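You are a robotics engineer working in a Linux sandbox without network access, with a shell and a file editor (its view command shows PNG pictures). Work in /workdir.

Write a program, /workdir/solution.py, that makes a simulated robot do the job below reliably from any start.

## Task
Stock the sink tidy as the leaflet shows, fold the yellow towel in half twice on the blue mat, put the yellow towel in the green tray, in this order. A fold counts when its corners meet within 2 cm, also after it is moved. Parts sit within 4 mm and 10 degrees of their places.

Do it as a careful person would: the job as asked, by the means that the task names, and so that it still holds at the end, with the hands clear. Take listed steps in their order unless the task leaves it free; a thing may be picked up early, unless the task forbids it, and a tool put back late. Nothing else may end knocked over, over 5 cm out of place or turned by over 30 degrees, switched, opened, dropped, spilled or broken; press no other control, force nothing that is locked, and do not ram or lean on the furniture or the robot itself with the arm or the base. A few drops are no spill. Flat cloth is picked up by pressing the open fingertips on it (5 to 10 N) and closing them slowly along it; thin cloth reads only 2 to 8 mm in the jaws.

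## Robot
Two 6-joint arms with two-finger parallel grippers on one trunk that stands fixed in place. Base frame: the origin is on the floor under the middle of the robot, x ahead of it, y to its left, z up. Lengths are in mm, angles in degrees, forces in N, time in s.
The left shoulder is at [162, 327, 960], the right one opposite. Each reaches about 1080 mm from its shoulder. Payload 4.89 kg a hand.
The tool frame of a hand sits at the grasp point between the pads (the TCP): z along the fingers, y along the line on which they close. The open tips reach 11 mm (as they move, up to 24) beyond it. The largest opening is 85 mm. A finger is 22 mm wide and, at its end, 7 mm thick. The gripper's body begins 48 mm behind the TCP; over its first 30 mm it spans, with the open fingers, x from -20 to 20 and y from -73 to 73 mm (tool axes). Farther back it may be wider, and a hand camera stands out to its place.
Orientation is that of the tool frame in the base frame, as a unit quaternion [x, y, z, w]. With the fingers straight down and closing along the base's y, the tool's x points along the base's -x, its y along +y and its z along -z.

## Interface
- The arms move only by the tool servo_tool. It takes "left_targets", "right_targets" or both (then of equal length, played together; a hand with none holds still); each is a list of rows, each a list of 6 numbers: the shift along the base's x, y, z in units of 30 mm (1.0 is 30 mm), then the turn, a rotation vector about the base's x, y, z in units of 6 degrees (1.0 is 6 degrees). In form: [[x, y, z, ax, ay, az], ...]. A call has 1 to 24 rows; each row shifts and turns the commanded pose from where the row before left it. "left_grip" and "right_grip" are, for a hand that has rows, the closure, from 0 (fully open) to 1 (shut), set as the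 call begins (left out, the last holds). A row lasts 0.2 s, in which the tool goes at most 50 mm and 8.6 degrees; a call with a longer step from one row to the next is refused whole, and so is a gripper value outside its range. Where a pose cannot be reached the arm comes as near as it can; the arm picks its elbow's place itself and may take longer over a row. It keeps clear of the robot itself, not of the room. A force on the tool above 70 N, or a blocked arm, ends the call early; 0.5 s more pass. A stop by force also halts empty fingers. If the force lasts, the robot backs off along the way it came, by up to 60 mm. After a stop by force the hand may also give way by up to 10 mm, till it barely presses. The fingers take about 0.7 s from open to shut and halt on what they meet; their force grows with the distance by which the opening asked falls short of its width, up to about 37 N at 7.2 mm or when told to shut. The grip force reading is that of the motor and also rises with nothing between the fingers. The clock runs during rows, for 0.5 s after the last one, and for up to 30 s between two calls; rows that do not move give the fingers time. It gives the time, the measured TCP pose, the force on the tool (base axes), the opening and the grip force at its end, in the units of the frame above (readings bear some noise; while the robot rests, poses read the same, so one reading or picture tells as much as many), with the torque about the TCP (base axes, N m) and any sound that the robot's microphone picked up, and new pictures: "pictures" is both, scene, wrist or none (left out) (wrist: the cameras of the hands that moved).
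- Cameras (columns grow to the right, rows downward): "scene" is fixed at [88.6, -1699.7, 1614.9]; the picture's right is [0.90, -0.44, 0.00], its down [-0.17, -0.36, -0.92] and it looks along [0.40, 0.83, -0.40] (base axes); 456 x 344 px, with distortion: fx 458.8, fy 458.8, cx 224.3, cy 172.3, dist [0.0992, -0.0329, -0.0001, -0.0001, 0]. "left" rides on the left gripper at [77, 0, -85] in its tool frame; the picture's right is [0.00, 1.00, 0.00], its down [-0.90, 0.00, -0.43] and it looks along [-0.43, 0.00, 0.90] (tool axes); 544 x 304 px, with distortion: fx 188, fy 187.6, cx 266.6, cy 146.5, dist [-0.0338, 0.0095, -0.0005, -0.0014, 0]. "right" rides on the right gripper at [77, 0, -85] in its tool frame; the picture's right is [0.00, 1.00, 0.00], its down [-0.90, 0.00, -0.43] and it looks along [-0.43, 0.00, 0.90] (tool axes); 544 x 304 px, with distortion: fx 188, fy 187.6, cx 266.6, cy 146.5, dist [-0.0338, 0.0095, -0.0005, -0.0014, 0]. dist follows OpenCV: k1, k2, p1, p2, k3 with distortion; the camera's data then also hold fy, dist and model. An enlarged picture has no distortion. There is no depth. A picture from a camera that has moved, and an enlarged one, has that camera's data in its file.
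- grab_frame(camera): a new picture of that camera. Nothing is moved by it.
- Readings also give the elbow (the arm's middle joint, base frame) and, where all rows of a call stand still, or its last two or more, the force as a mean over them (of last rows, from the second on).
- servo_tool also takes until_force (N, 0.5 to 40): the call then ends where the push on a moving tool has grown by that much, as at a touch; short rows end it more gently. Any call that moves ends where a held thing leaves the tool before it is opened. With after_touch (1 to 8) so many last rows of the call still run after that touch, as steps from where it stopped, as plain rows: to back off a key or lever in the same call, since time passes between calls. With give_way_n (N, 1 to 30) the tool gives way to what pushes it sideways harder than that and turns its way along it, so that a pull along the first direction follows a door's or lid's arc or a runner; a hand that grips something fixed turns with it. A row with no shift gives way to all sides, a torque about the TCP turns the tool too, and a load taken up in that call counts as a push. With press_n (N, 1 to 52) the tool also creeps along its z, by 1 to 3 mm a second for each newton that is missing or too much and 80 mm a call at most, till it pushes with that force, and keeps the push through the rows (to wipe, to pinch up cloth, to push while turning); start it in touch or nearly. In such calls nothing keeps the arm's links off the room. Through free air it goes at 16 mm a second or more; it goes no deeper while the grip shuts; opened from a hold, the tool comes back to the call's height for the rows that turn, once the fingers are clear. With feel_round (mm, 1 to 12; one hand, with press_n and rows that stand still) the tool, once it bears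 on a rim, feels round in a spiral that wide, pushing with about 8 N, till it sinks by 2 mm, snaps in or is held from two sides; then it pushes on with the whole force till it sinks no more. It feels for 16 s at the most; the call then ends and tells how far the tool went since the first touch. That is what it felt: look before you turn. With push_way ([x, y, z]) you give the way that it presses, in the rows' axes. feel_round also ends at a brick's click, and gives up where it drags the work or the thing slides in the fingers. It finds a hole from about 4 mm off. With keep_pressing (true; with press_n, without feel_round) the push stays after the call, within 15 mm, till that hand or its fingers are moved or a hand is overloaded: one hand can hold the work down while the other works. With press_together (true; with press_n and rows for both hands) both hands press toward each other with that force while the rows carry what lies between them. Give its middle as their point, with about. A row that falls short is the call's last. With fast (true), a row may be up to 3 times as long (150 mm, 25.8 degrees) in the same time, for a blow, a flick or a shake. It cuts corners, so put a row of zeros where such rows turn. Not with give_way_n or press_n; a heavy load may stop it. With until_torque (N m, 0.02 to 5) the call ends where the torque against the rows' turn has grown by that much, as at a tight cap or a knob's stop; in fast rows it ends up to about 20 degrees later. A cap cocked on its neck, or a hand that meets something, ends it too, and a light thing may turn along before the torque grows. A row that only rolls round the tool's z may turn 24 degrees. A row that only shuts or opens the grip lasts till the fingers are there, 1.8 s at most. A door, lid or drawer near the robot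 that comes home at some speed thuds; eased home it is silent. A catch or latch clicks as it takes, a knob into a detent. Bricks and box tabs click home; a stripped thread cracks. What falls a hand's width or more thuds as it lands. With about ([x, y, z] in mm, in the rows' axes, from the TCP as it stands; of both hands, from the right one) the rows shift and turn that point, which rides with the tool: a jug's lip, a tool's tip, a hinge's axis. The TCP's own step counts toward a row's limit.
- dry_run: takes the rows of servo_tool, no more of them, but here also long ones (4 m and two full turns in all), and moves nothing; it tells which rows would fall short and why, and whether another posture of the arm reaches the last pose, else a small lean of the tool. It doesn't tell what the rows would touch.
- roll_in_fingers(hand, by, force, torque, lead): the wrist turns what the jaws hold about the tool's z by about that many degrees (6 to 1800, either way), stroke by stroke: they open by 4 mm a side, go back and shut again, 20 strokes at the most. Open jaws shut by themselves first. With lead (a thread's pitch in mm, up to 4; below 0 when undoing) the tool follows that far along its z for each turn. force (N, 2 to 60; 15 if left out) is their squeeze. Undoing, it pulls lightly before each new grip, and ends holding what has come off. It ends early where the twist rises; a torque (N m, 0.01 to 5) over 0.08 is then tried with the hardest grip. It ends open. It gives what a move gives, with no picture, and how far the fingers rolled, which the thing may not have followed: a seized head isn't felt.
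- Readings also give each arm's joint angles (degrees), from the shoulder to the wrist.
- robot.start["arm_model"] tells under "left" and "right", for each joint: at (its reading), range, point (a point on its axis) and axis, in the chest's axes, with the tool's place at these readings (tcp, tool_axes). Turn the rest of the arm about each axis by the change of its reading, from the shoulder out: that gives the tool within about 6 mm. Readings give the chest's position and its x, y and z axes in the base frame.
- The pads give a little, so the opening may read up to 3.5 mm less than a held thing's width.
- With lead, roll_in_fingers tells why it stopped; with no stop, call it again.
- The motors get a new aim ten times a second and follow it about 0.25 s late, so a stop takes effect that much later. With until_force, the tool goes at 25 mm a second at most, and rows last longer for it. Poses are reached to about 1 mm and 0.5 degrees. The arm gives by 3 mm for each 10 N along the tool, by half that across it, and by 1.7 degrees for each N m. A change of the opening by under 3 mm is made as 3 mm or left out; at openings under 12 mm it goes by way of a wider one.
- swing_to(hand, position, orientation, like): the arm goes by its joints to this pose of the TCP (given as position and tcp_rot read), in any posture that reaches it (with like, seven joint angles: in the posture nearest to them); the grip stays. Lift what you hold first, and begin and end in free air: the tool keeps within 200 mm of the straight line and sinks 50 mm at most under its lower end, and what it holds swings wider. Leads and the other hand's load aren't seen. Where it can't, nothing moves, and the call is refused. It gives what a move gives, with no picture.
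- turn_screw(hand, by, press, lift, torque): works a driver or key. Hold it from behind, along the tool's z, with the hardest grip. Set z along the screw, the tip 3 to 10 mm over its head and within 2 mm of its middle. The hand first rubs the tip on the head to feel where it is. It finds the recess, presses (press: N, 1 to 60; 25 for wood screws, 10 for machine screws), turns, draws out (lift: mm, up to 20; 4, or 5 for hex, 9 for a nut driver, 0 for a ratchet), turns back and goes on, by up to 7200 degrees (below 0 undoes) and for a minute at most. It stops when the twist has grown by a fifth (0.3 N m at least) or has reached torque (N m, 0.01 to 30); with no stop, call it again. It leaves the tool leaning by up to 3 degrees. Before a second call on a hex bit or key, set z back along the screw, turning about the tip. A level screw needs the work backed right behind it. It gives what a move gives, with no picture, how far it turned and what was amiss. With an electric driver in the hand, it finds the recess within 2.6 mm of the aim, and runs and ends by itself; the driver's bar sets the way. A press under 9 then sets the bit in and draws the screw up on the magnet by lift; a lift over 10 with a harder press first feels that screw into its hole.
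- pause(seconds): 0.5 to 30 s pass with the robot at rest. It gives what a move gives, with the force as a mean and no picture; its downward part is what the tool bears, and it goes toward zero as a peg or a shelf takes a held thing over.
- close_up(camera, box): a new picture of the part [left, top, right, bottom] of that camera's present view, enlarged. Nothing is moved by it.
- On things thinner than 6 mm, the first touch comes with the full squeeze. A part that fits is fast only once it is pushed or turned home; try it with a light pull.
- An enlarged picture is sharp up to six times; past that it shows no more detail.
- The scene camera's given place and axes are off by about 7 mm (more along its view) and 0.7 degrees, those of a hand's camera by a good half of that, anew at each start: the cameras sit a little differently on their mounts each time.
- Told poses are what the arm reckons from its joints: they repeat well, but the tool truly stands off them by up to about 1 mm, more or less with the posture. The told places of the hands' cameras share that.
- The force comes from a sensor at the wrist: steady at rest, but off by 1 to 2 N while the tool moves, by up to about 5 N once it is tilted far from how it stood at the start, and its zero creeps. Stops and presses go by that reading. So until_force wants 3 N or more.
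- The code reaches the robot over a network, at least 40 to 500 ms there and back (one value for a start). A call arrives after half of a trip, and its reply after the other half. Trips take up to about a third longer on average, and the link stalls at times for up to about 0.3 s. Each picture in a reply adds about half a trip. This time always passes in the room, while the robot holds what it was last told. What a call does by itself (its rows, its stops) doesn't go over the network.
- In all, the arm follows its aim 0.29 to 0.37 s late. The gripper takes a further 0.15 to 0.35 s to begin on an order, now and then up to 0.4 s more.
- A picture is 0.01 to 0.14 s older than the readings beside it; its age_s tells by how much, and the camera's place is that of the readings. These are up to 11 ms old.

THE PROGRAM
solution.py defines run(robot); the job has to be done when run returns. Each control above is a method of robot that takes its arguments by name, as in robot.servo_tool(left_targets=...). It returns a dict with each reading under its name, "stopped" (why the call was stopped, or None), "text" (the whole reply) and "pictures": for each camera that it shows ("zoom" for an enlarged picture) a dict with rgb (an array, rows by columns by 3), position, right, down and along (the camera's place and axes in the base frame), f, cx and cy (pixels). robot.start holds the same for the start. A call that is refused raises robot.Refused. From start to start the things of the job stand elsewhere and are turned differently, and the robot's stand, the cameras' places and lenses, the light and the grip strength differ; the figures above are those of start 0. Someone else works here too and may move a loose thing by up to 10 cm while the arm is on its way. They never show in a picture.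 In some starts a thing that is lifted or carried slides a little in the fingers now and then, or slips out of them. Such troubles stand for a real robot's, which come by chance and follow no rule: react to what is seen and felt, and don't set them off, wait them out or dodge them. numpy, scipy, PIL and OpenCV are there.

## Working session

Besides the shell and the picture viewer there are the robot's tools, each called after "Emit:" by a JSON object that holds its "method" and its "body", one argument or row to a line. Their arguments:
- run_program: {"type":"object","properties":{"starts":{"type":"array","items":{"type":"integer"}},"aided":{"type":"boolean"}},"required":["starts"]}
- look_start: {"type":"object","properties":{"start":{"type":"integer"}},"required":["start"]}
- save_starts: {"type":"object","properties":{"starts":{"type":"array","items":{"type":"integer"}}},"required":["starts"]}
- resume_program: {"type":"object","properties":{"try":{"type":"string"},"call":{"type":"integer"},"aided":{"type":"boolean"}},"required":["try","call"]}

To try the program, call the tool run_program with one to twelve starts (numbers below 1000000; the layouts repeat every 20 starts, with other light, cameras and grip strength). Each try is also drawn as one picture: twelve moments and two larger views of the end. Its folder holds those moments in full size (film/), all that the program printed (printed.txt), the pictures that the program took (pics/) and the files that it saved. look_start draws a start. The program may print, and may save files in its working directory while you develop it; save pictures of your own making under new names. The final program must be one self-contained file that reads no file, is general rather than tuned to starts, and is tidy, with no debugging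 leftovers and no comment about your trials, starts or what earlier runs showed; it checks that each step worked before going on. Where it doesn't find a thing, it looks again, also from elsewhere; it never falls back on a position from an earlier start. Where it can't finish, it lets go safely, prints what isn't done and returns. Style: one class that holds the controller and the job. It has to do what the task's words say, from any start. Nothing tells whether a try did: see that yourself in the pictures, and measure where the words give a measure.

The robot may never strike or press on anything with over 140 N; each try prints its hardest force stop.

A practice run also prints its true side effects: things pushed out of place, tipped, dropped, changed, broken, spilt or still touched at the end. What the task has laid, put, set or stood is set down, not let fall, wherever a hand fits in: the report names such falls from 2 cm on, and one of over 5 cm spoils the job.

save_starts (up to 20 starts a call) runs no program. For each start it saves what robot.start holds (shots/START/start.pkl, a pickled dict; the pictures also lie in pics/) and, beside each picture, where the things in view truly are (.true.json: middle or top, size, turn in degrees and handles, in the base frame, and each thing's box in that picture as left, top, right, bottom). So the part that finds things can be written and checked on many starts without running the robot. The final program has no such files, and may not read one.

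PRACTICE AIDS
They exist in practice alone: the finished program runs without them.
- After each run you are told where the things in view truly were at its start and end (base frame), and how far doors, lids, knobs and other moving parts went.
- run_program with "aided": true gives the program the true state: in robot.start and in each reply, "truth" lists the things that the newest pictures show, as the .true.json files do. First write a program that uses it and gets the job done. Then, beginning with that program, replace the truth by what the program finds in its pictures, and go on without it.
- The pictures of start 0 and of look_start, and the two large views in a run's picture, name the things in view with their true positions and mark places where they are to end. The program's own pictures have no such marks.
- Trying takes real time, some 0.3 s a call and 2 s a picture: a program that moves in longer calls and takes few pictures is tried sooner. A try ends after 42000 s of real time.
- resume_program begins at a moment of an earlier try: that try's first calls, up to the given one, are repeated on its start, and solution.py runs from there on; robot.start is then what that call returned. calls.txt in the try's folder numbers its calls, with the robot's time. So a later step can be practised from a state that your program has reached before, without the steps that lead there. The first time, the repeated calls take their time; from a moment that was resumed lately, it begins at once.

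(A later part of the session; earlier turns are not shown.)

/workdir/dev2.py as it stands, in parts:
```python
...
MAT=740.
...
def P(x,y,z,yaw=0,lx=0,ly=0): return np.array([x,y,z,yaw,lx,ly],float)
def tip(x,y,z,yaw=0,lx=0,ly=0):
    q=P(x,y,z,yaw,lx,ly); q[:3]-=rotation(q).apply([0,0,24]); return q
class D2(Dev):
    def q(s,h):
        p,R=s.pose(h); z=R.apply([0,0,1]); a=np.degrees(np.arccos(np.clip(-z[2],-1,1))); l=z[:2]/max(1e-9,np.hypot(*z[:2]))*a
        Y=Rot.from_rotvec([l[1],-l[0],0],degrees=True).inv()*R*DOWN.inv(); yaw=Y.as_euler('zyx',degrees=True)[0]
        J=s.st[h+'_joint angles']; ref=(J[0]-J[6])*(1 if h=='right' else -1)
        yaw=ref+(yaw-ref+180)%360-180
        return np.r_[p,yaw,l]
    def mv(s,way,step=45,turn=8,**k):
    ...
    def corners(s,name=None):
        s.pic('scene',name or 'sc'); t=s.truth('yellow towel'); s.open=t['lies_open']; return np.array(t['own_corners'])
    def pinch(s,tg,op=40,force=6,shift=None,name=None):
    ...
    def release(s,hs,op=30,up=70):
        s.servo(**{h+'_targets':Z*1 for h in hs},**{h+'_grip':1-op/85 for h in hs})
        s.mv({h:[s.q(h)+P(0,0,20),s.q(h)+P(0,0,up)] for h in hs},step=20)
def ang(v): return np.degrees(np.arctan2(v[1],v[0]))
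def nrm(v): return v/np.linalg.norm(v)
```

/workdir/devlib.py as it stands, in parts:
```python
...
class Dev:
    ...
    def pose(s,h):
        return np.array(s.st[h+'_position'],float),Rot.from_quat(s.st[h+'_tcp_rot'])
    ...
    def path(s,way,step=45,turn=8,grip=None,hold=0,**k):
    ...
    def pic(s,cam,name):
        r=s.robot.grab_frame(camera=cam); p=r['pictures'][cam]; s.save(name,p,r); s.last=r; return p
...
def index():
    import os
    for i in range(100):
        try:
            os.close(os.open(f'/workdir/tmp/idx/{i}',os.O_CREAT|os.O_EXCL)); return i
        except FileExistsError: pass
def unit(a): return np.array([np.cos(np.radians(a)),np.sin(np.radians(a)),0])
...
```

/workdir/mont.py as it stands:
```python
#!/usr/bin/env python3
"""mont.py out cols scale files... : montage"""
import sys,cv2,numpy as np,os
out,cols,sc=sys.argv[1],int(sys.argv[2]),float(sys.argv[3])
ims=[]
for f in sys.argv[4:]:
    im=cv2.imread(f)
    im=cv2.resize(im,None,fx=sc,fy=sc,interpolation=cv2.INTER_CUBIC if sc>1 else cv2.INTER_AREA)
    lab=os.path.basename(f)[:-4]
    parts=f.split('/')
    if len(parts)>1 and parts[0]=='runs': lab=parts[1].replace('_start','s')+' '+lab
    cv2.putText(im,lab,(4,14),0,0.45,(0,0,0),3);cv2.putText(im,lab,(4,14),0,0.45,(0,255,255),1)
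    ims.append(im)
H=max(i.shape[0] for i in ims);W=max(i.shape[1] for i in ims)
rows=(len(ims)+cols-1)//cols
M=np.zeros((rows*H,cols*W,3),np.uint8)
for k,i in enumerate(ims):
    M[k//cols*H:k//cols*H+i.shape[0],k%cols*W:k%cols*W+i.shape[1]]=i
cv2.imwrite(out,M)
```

```bash
cd /workdir && ls && cat devlib.py && cat dev2.py && cat solution.py
```

```text
__pycache__
dev2.py
devlib.py
mont.py
pics
runs
shots
solution.py
start0
tmp
import numpy as np, cv2, pickle, time
from scipy.spatial.transform import Rotation as Rot
np.set_printoptions(precision=1,suppress=True,linewidth=160)
DOWN=Rot.from_quat([0,1,0,0])
def down(yaw=0,pitch=0,roll=0):
    "yaw about base z; pitch>0 tilts fingers forward (away from camera side); roll about forward axis"
    return Rot.from_euler('z',yaw,degrees=True)*Rot.from_euler('y',-pitch,degrees=True)*Rot.from_euler('x',roll,degrees=True)*DOWN
class Dev:
    def __init__(s,robot):
        s.robot=robot; s.st=dict(robot.start); s.n=0; s.t0=time.time()
    def pose(s,h):
        return np.array(s.st[h+'_position'],float),Rot.from_quat(s.st[h+'_tcp_rot'])
    def upd(s,r):
        s.st.update(r); return r
    def servo(s,**k):
        return s.upd(s.robot.servo_tool(**k))
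    def rows(s,way,step=45,turn=8):
        "way: {hand:[(p,R),...]}"
        hs=list(way); cur={h:s.pose(h) for h in hs}; out={h:[] for h in hs}
        for i in range(len(way[hs[0]])):
            d={}
            for h in hs:
                p,R=way[h][i]; p=cur[h][0] if p is None else np.array(p,float); R=cur[h][1] if R is None else R
                d[h]=(p-cur[h][0],(R*cur[h][1].inv()).as_rotvec(degrees=True)); cur[h]=(p,R)
            n=max(1,int(np.ceil(max(max(np.linalg.norm(a)/step,np.linalg.norm(b)/turn) for a,b in d.values()))))
            for h in hs: out[h]+=[list(map(float,np.r_[d[h][0]/30/n,d[h][1]/6/n]))]*n
        return out
    def path(s,way,step=45,turn=8,grip=None,hold=0,**k):
        rows=s.rows(way,step,turn)
        for h in rows: rows[h]+=[[0]*6]*hold
        n=len(next(iter(rows.values())))
        for i in range(0,n,24):
            a={h+'_targets':rows[h][i:i+24] for h in rows}
            if grip is not None:
                for h in rows: a[h+'_grip']=grip[h] if isinstance(grip,dict) else grip
            r=s.servo(**a,**k)
            if r['stopped']:
                print('  stopped:',r['stopped']); break
        return r
    def go(s,h,p=None,R=None,**k):
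        r=s.path({h:[(p,R)]},**k); return r
    def by(s,h,d,**k):
        return s.go(h,s.pose(h)[0]+d,None,**k)
    def grip(s,h,g,n=1,**k):
        return s.servo(**{h+'_targets':[[0]*6]*n,h+'_grip':g},**k)
    def show(s,h,tag=''):
        print(tag,h,'t',s.st['t'],'wall',round(time.time()-s.t0),'p',s.st[h+'_position'],'F',s.st[h+'_ft_force'],'gap',s.st[h+'_finger_gap'],'gf',s.st[h+'_grasp_force'],'J',s.st[h+'_joint angles'])
    def save(s,name,p,r):
        cv2.imwrite(name+'.png',p['rgb'][:,:,::-1])
        pickle.dump({'pic':p,'state':{k:v for k,v in s.st.items() if k!='pictures'},'truth':r.get('truth')},open(name+'.pkl','wb'))
    def pic(s,cam,name):
        r=s.robot.grab_frame(camera=cam); p=r['pictures'][cam]; s.save(name,p,r); s.last=r; return p
    def zoom(s,cam,box,name):
        r=s.robot.close_up(camera=cam,box=[int(b) for b in box]); p=r['pictures']['zoom']; s.save(name,p,r); s.last=r; return p
    def truth(s,name,r=None):
        r=r or s.last
        t=r['truth']
        if isinstance(t,dict): t=t.get('things',t)
        for x in t:
            if x['name']==name: return x
def proj(p,X):
    X=np.atleast_2d(X)-p['position']; c=np.c_[X@p['right'],X@p['down'],X@p['along']]
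    x,y=c[:,0]/c[:,2],c[:,1]/c[:,2]
    if 'dist' in p:
        k1,k2,p1,p2,k3=p['dist']; r2=x*x+y*y; g=1+k1*r2+k2*r2**2+k3*r2**3
        x,y=x*g+2*p1*x*y+p2*(r2+2*x*x),y*g+p1*(r2+2*y*y)+2*p2*x*y
    return np.c_[p['f']*x+p['cx'],p.get('fy',p['f'])*y+p['cy']]
def boxof(p,X,m=0):
    u=proj(p,X); H,W=p['rgb'].shape[:2]
    return [max(0,u[:,0].min()-m),max(0,u[:,1].min()-m),min(W,u[:,0].max()+m),min(H,u[:,1].max()+m)]

def ik(h,p,R):
    "joint angles (j1,j2,j4,j5,j6) and stretch distance"
    sg=1 if h=='right' else -1
    z=R.apply([0,0,1]); W=np.array(p,float)-242*z-[60,-420*sg,960]
    r=np.hypot(W[0],W[1]); a=np.arctan2(W[1],W[0])-sg*np.arcsin(min(1,134/r))
    u=np.array([np.cos(a),np.sin(a),0]); n=np.array([-np.sin(a),np.cos(a),0])
    a6=np.cross(z,n); a6/=np.linalg.norm(a6)
    P=W-100*a6
    return np.hypot(P@u,P[2])

def index():
    import os
    for i in range(100):
        try:
            os.close(os.open(f'/workdir/tmp/idx/{i}',os.O_CREAT|os.O_EXCL)); return i
        except FileExistsError: pass
def unit(a): return np.array([np.cos(np.radians(a)),np.sin(np.radians(a)),0])
Z=[[0]*6]

def ortho(p,c,half,z=741,s=1.0):
    "top view, rows = -x (far is up), columns = -y"
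    n=int(2*half/s); i,j=np.mgrid[:n,:n]
    X=np.c_[c[0]+half-i.ravel()*s,c[1]+half-j.ravel()*s,np.full(n*n,z)]
    u=proj(p,X).astype(np.float32).reshape(n,n,2)
    return cv2.remap(p['rgb'],u[...,0],u[...,1],cv2.INTER_CUBIC)
from devlib import *
MAT=740.
def rotation(q): return Rot.from_rotvec([q[5],-q[4],0],degrees=True)*Rot.from_euler('z',q[3],degrees=True)*DOWN
def P(x,y,z,yaw=0,lx=0,ly=0): return np.array([x,y,z,yaw,lx,ly],float)
def tip(x,y,z,yaw=0,lx=0,ly=0):
    q=P(x,y,z,yaw,lx,ly); q[:3]-=rotation(q).apply([0,0,24]); return q
class D2(Dev):
    def q(s,h):
        p,R=s.pose(h); z=R.apply([0,0,1]); a=np.degrees(np.arccos(np.clip(-z[2],-1,1))); l=z[:2]/max(1e-9,np.hypot(*z[:2]))*a
        Y=Rot.from_rotvec([l[1],-l[0],0],degrees=True).inv()*R*DOWN.inv(); yaw=Y.as_euler('zyx',degrees=True)[0]
        J=s.st[h+'_joint angles']; ref=(J[0]-J[6])*(1 if h=='right' else -1)
        yaw=ref+(yaw-ref+180)%360-180
        return np.r_[p,yaw,l]
    def mv(s,way,step=45,turn=8,**k):
        hs=list(way); W={h:[] for h in hs}; cur={h:s.q(h) for h in hs}
        for i in range(len(way[hs[0]])):
            n=max(1,int(np.ceil(max(max(np.linalg.norm(way[h][i][:3]-cur[h][:3])/step,np.linalg.norm(way[h][i][3:]-cur[h][3:])/(turn*.97)) for h in hs))))
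            for h in hs:
                for j in range(1,n+1):
                    q=cur[h]+(way[h][i]-cur[h])*j/n; W[h].append((q[:3],rotation(q)))
                cur[h]=way[h][i]
        r=s.path(W,step=50,turn=8.55,**k)
        for h in hs:
            e=np.linalg.norm(s.pose(h)[0]-cur[h][:3])
            if e>6 and not r['stopped']: print('  SHORT',h,round(e),s.st[h+'_joint angles'])
        return r
    def corners(s,name=None):
        s.pic('scene',name or 'sc'); t=s.truth('yellow towel'); s.open=t['lies_open']; return np.array(t['own_corners'])
    def pinch(s,tg,op=40,force=6,shift=None,name=None):
        "tg: hand->(x,y,yaw,lx,ly)"
        gr=1-op/85
        s.mv({h:[tip(*v[:2],830,*v[2:]),tip(*v[:2],765,*v[2:])] for h,v in tg.items()},grip=gr,hold=1)
        s.mv({h:[tip(*v[:2],743,*v[2:])] for h,v in tg.items()},step=10)
        s.servo(**{h+'_targets':Z*3 for h in tg},press_n=force)
        if name:
            for h in tg: s.pic(h,name+'_'+h[0])
        a={h+'_grip':1 for h in tg}
        for h in tg: a[h+'_targets']=Z*2 if shift is None else [list(np.r_[shift[h][:2]/30/5,0,0,0,0])]*5
        r=s.servo(**a,press_n=force)
        for k in range(3):
            if min(r[h+'_grasp_force'] for h in tg)>15: break
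            r=s.servo(**{h+'_targets':Z*2 for h in tg})
        print('  pinch',{h:(r[h+'_finger_gap'],r[h+'_grasp_force']) for h in tg},'t',r['t'])
        return min(r[h+'_finger_gap'] for h in tg)>0.3
    def release(s,hs,op=30,up=70):
        s.servo(**{h+'_targets':Z*1 for h in hs},**{h+'_grip':1-op/85 for h in hs})
        s.mv({h:[s.q(h)+P(0,0,20),s.q(h)+P(0,0,up)] for h in hs},step=20)
def ang(v): return np.degrees(np.arctan2(v[1],v[0]))
def nrm(v): return v/np.linalg.norm(v)
import sys; sys.path.insert(0,'/workdir')
from dev2 import *
LR=['left','right']
def run(robot):
    d=D2(robot); var=index(); print('var',var)
    def top(name,x=640,y=0):
        d.mv({'left':[P(520,300,1000,-30)],'right':[P(x+30,y,960,0,-15,0)]},grip=0)
        d.pic('right',name)
    I=lambda a: np.round(a).astype(int).tolist()
    g=np.array([645,98,0])+19*unit(-60)+(-2 if var%2 else 2)*unit(30)
    yl=-15 if var%2 else -105
    if not d.pinch({'left':(g[0],g[1],yl,0,0),'right':(655,-55,90,0,15)},op=38): return
    yl=0 if var%2 else -90
    d.mv({'left':[tip(650,95,840,d.q('left')[3]),tip(530,122,1170,yl)],'right':[tip(655,-65,840,90,0,15),tip(530,-122,1170,90)]},step=40)
    d.mv({'left':[tip(530,150,1170,yl)],'right':[tip(530,-150,1170,90)]},step=4,until_force=3)
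    w=(d.q('left')[1]-d.q('right')[1])/2; print('taut',2*w,d.st['left_ft_force'],d.st['right_ft_force'])
    w-=6
    def lay(pts,step=25,**k):
        d.mv({'left':[tip(x,w,MAT+h,yl,l) for x,h,l in pts],'right':[tip(x,-w,MAT+h,90,l) for x,h,l in pts]},step=step,**k)
    lay([(530,425,0)],hold=2)
    print('hang',I(d.corners('hang1')))
    lay([(540,400,0),(650,330,0),(770,190,0)])
    c=d.corners('half'); print('half',I(c))
    d.pic('left','half_l'); d.pic('right','half_r')
    a,b=c[2],c[3]; e=nrm((a-b)*[1,1,0]); n=np.array([e[1],-e[0],0]); m=(a+b)/2
    print('tail width',np.linalg.norm(a-b))
    if np.linalg.norm(a-b)<240 or e[1]<0.9: return
    roll=[0,35][var//2%2]; back=6; H=[6,14][var//4%2]
    def f1(dx,h,l): return {'left':tip(*(m+e*w+n*dx)[:2],MAT+h,yl,*(n[:2]*l)),'right':tip(*(m-e*w+n*dx)[:2],MAT+h,90,*(n[:2]*l))}
    pts=[f1(200,180,0),f1(110,110,roll/2),f1(back+15,35,roll),f1(back,H,roll)]
    d.mv({h:[p[h] for p in pts] for h in LR},step=22)
    c=d.corners('down'); print('down',I(c))
    d.release(LR)
    top('fold1'); c=d.corners(); print('FOLD1 roll',roll,'H',H,I(c),'err',I(c[1]-c[2]),I(c[0]-c[3]),d.open,'t',d.st['t'])
    if max(np.linalg.norm(c[1]-c[2]),np.linalg.norm(c[0]-c[3]))>45: return
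    # fold 2: left side onto right side
    a,b=(c[1]+c[2])/2,(c[0]+c[3])/2; e=nrm((a-b)*[1,1,0]); n=np.array([e[1],-e[0],0]); W=np.linalg.norm(a-b); th=ang(n)
    dep,op=[(14,40),(20,50),(8,40)][var%3]
    near=a+n*14-e*dep; far=a+n*175-e*dep
    d.mv({'left':[tip(far[0],far[1]+50,900,th-180,-8,0)],'right':[tip(near[0],near[1]-100,900,th,15,0)]})
    if not d.pinch({'right':(near[0],near[1],th,*(n[:2]*15)),'left':(far[0],far[1],th-180,*(n[:2]*-8))},op=op,name='p2'): return
    D=W-dep-6
    def f2(s,h,l=0): return {'right':tip(*(near-e*s)[:2],MAT+h,th,*(n*15+e*l)[:2]),'left':tip(*(far-e*s)[:2],MAT+h,th-180,*(n*-8+e*l)[:2])}
    pts=[f2(15,30),f2(D/2,D/2-5),f2(D-20,40,roll/2),f2(D,H+4,roll/2)]
    d.mv({h:[p[h] for p in pts] for h in LR},step=22)
    c=d.corners('down2'); print('down2',I(c))
    d.release(LR)
    top('fold2',640,-70); c=d.corners(); sp=lambda c: round(max(np.linalg.norm(u-v) for u in c for v in c))
    print('FOLD2',dep,op,I(c),'spread',sp(c),d.open,'t',d.st['t'])
    if sp(c)>50: return
    k=c.mean(0); mode=var//3%3
    if mode==0: g=k+n*180+e*70; out=n; L=190
    elif mode==1: g=k+n*95+e*14; out=-e; L=135
    else: out=nrm(-n-e); g=k-out*18; L=230
    yaw=(ang(out)+90+90)%180-90
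    if not d.pinch({'right':(g[0],g[1],yaw,0,0)},op=44,name='p3'): return
    g[2]=MAT; t=np.array([680,-20,MAT])+out*L/2
    T=lambda p,h: tip(p[0],p[1],MAT+h,yaw)
    d.mv({'right':[T(g-out*L*.25,L*.55),T(g-out*L*.6,L+40),T(t-out*(L+10),L+30)]},step=25,hold=2)
    print('carry',I(d.corners('carry')))
    d.mv({'right':[T(t-out*(L+5),L+5),T(t-out*L*.45,L*.6),T(t,8)]},step=20)
    d.release(['right'])
    top('moved',680,-20); c=d.corners(); print('MOVED',mode,I(c),'spread',sp(c),d.open,'t',d.st['t'])
```

View /workdir/start0/pics/000_scene.png

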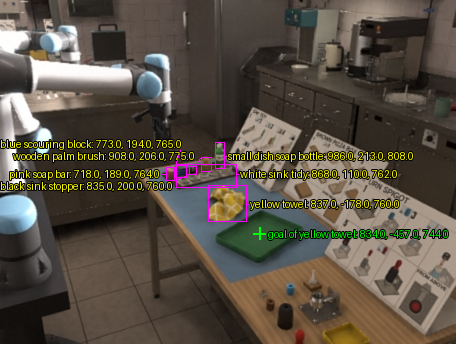

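```bash
cd /workdir && ls runs | tail -20 && for s in 23 43 103; do cat runs/010_start$s/printed.txt; done; ./mont.py tmp/m.png 3 1 runs/010_start23/{fold1,p2_r,fold2}.png runs/010_start43/{fold1,p2_r,fold2}.png runs/010_start103/{fold1,p2_r,fold2}.png
```

```text
008_start38
008_start43
008_start58
008_start63
008_start78
009_start18
009_start23
009_start3
009_start38
009_start43
009_start58
009_start63
009_start78
009_start83
010_start103
010_start23
010_start3
010_start43
010_start63
010_start83
var 0
  pinch {'left': (2.3, 32.5), 'right': (1.9, 33.5)} t 8.8
  stopped: stopped in row 7 (left hand): the force on the tool changed by as much as was asked; the commanded pose now lies on the row's line, as far along as the tool got
taut 279.6 [-0.8, -1.0, 0.2] [-0.1, 1.4, -0.2]
hang [[530, -146, 1170], [530, 143, 1165], [537, 104, 783], [474, -108, 832]]
half [[769, -146, 934], [770, 142, 929], [579, 98, 741], [631, -166, 761]]
tail width 269.81475126464085
down [[636, -176, 751], [584, 106, 745], [574, 97, 741], [625, -160, 742]]
FOLD1 roll 0 H 6 [[629, -179, 744], [575, 105, 742], [574, 97, 741], [628, -159, 742]] err [1, 8, 1] [1, -20, 2] 0.44 t 30.2
  pinch {'right': (2.3, 32.2), 'left': (1.5, 32.7)} t 41.6
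  SHORT left 51 [25.1, 81.8, 0.0, 2.1, 77.6, 85.1, -143.7]
  SHORT right 33 [14.2, 32.0, 0.0, 110.9, 157.8, 91.1, 2.7]
down2 [[630, -166, 750], [606, -137, 772], [675, 23, 741], [625, -145, 742]]
  SHORT left 42 [25.1, 79.1, 0.0, 3.7, 76.9, 85.1, -143.8]
  SHORT right 33 [14.2, 28.0, 0.0, 110.0, 152.9, 91.2, 2.7]
FOLD2 14 40 [[631, -166, 742], [627, -181, 774], [679, 21, 741], [625, -145, 742]] spread 211 0.26 t 52.6
var 1
  pinch {'left': (2.0, 36.4), 'right': (2.0, 35.9)} t 8.8
  stopped: stopped in row 6 (left hand): the force on the tool changed by as much as was asked; the commanded pose now lies on the row's line, as far along as the tool got
taut 270.5 [0.3, -1.9, -0.7] [0.6, 0.9, 1.2]
hang [[530, -140, 1167], [519, 130, 1165], [597, 153, 822], [506, -108, 828]]
half [[770, -140, 932], [759, 130, 929], [685, 158, 741], [634, -126, 753]]
tail width 288.7923129170858
down [[642, -123, 747], [676, 144, 745], [673, 162, 741], [636, -126, 744]]
FOLD1 roll 0 H 6 [[623, -113, 742], [666, 160, 741], [673, 162, 741], [639, -125, 749]] err [-7, -2, 0] [-16, 12, -7] 0.47 t 32.1
  SHORT left 8 [8.3, 54.8, 0.0, 39.2, 86.1, 89.5, -175.2]
  pinch {'right': (2.4, 35.1), 'left': (2.4, 35.7)} t 48.8
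  SHORT left 172 [19.7, 77.0, 0.0, 1.2, 70.5, 88.1, -169.4]
  SHORT right 169 [28.3, 36.0, 0.0, 85.9, 134.1, 98.5, 35.2]
down2 [[600, -71, 750], [661, 14, 858], [780, 114, 741], [633, -106, 749]]
  SHORT left 59 [19.6, 76.3, 0.0, 1.2, 69.9, 88.1, -169.9]
  SHORT right 50 [28.4, 34.6, 0.0, 84.9, 131.7, 98.5, 35.2]
FOLD2 20 50 [[601, -74, 750], [688, 23, 745], [775, 125, 741], [633, -105, 749]] spread 270 0.38 t 59.1
var 5
  pinch {'left': (2.3, 37.3), 'right': (2.0, 37.2)} t 8.3
  stopped: stopped in row 4 (right hand): the force on the tool changed by as much as was asked; the commanded pose now lies on the row's line, as far along as the tool got
taut 256.2 [0.0, 0.0, -0.2] [-0.1, -0.8, 0.3]
hang [[529, -131, 1169], [519, 123, 1163], [574, 162, 827], [472, -71, 831]]
half [[771, -132, 935], [759, 123, 928], [661, 172, 741], [619, -116, 752]]
tail width 291.2541845192958
down [[628, -103, 758], [652, 149, 753], [652, 173, 741], [630, -115, 752]]
FOLD1 roll 0 H 14 [[621, -100, 743], [655, 166, 748], [652, 173, 741], [630, -115, 752]] err [3, -7, 7] [-9, 15, -9] 0.46 t 29.2
  SHORT left 9 [6.5, 50.4, 0.0, 47.3, 89.9, 89.3, -175.2]
  pinch {'right': (2.3, 36.9), 'left': (3.2, 37.0)} t 42.1
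  SHORT left 80 [23.2, 80.7, 0.0, 1.2, 74.4, 87.7, -163.1]
  SHORT right 68 [24.0, 35.2, 0.0, 98.6, 146.7, 97.5, 28.8]
down2 [[631, -79, 741], [637, -49, 811], [748, 65, 741], [638, -95, 752]]
  SHORT left 51 [23.2, 79.2, 0.0, 1.5, 73.4, 87.7, -163.1]
  SHORT right 33 [24.0, 31.9, 0.0, 97.4, 142.2, 97.5, 28.8]
FOLD2 8 40 [[632, -79, 741], [608, -85, 751], [745, 67, 741], [638, -95, 752]] spread 205 0.26 t 54.3
```

View /workdir/tmp/m.png

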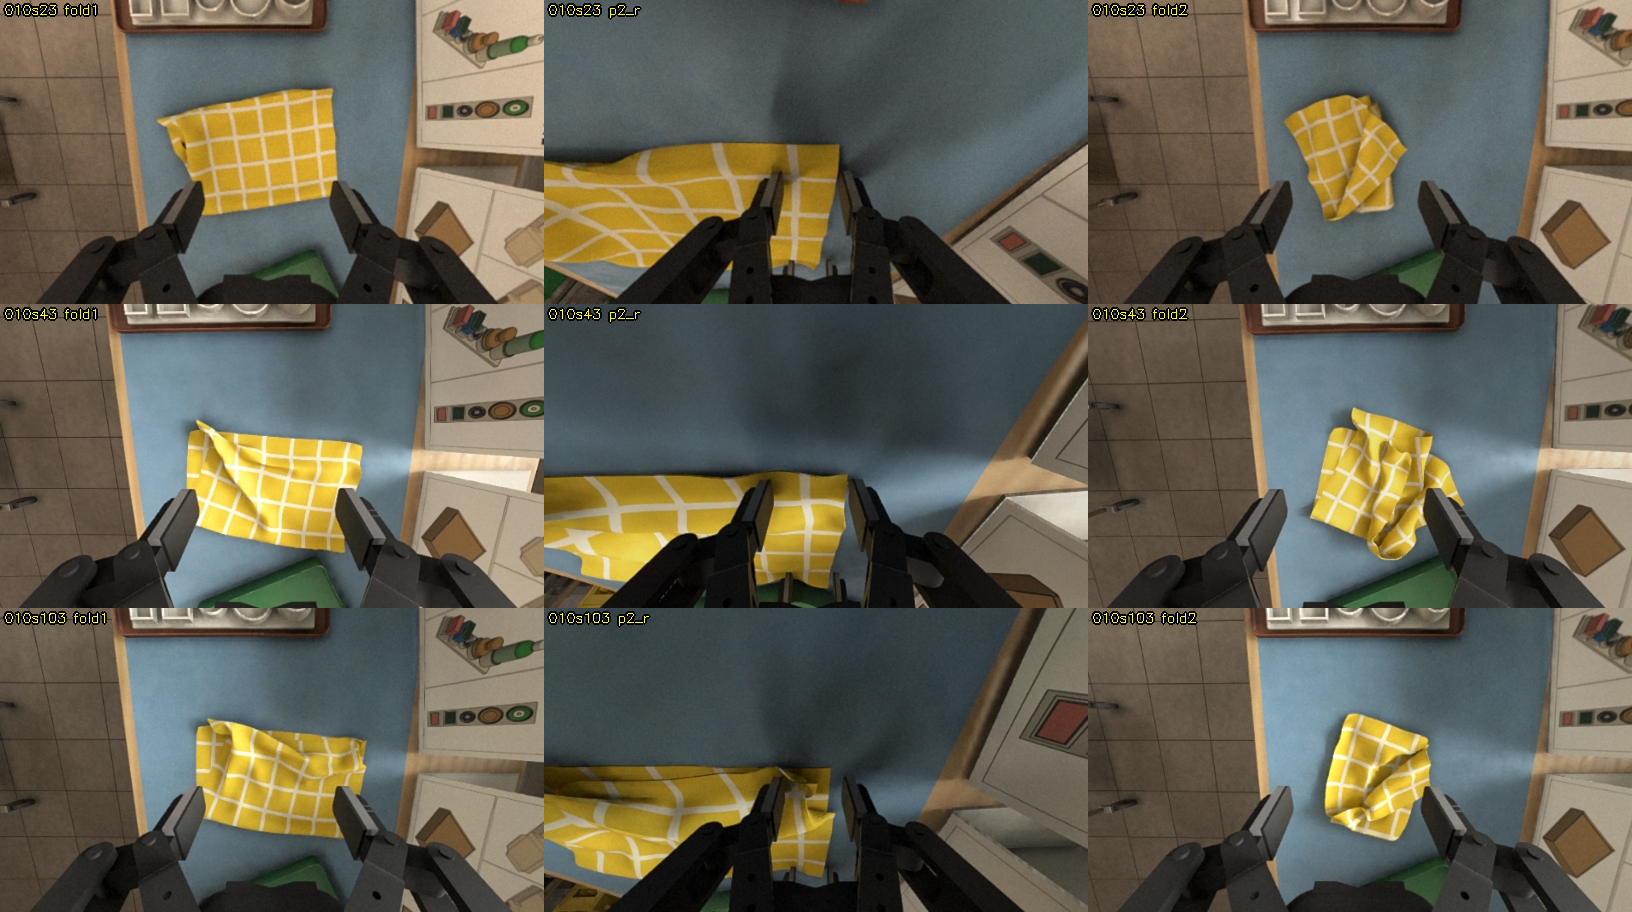

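```bash
cd /workdir
cat > bench.py <<'E'
from dev2 import *
LR=['left','right']
I=lambda a: np.round(a).astype(int).tolist()
YW={'left':-90,'right':90}; SG={'left':1,'right':-1}
class B(D2):
    def top(d,name,x=640,y=0):
        d.mv({'left':[P(520,300,1000,-60)],'right':[P(x+30,y,960,0,-15,0)]},grip=0)
        d.pic('right',name)
    def intool(d,h,c):
        p,R=d.pose(h); return I(R.inv().apply(c-p)-[0,0,24])
    def hang(d,x=560):
        d.mv({h:[d.q(h)+P(0,0,60),tip(x,122*SG[h],1170,YW[h])] for h in LR},step=40)
        d.mv({h:[tip(x,150*SG[h],1170,YW[h])] for h in LR},step=4,until_force=3.5)
        w=(d.q('left')[1]-d.q('right')[1])/2; return w
    def lay(d,w,pts,step=25,**k):
        d.mv({h:[tip(x,w*SG[h],MAT+z,YW[h],l) for x,z,l in pts] for h in LR},step=step,**k)
    def first(d):
        g=np.array([645,98,0])+19*unit(-60)-2*unit(30)
        if not d.pinch({'left':(g[0],g[1],-105,0,0),'right':(655,-55,90,0,15)},op=38): return False
        w=d.hang(530)-5
        d.lay(w,[(530,425,0)],hold=2)
        d.lay(w,[(540,400,0),(650,330,0),(770,190,0),(830,40,10)])
        d.release(LR); return True
    def regrasp(d,along=13,side=13,op=38):
        c=d.corners('laid'); a,b=c[2],c[3]; e=nrm((a-b)*[1,1,0]); n=np.array([e[1],-e[0],0]); th=ang(n)
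        print('tail',I(a),I(b),round(np.linalg.norm(a-b)))
        ga,gb=a+n*along-e*side,b+n*along+e*side
        ok=d.pinch({'left':(ga[0],ga[1],th-90,0,0),'right':(gb[0],gb[1],th+90,0,0)},op=op,name='rg')
        return ok
    def fold1(d,back=(6,6),H=8,roll=0,x0=560):
        w=d.hang(x0); print('taut',round(2*w)); w-=4
        d.lay(w,[(x0,425,0)],hold=3)
        c=d.corners('hang2'); print('hang',I(c),d.intool('left',c[2]),d.intool('right',c[3]))
        d.lay(w,[(x0+10,395,0),(x0+110,330,0),(x0+230,200,0)],hold=1)
        c=d.corners('half'); a,b=c[1],c[0]; e=nrm((a-b)*[1,1,0]); n=np.array([e[1],-e[0],0]); m=(a+b)/2
        print('tail',I(a),I(b),round(np.linalg.norm(a-b)))
        d.pic('left','half_l')
        def f1(dx,z,l): return {h:tip(*(m+e*w*SG[h]+n*(dx+back[i]))[:2],MAT+z,YW[h]+ang(n),*(n[:2]*l)) for i,h in enumerate(LR)}
        pts=[f1(190,185,0),f1(105,110,roll/2),f1(20,35,roll),f1(0,H,roll)]
        d.mv({h:[p[h] for p in pts] for h in LR},step=22)
        d.release(LR)
        d.top('fold1',680); c=d.corners(); print('FOLD1',I(c),'err',I(c[2]-c[1]),I(c[3]-c[0]),d.open,'t',d.st['t'])
        return c
E
cat > solution.py <<'E'
import sys; sys.path.insert(0,'/workdir')
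from bench import *
def run(robot):
    d=B(robot); var=index(); print('var',var)
    if not d.first(): return
    d.top('laid_top',700)
    if not d.regrasp(*[(13,13,38),(8,12,30),(20,13,40),(13,18,38)][var%4]): return
    c=d.fold1()
E
rm -rf tmp/idx/*
```

```text
(no output)
```

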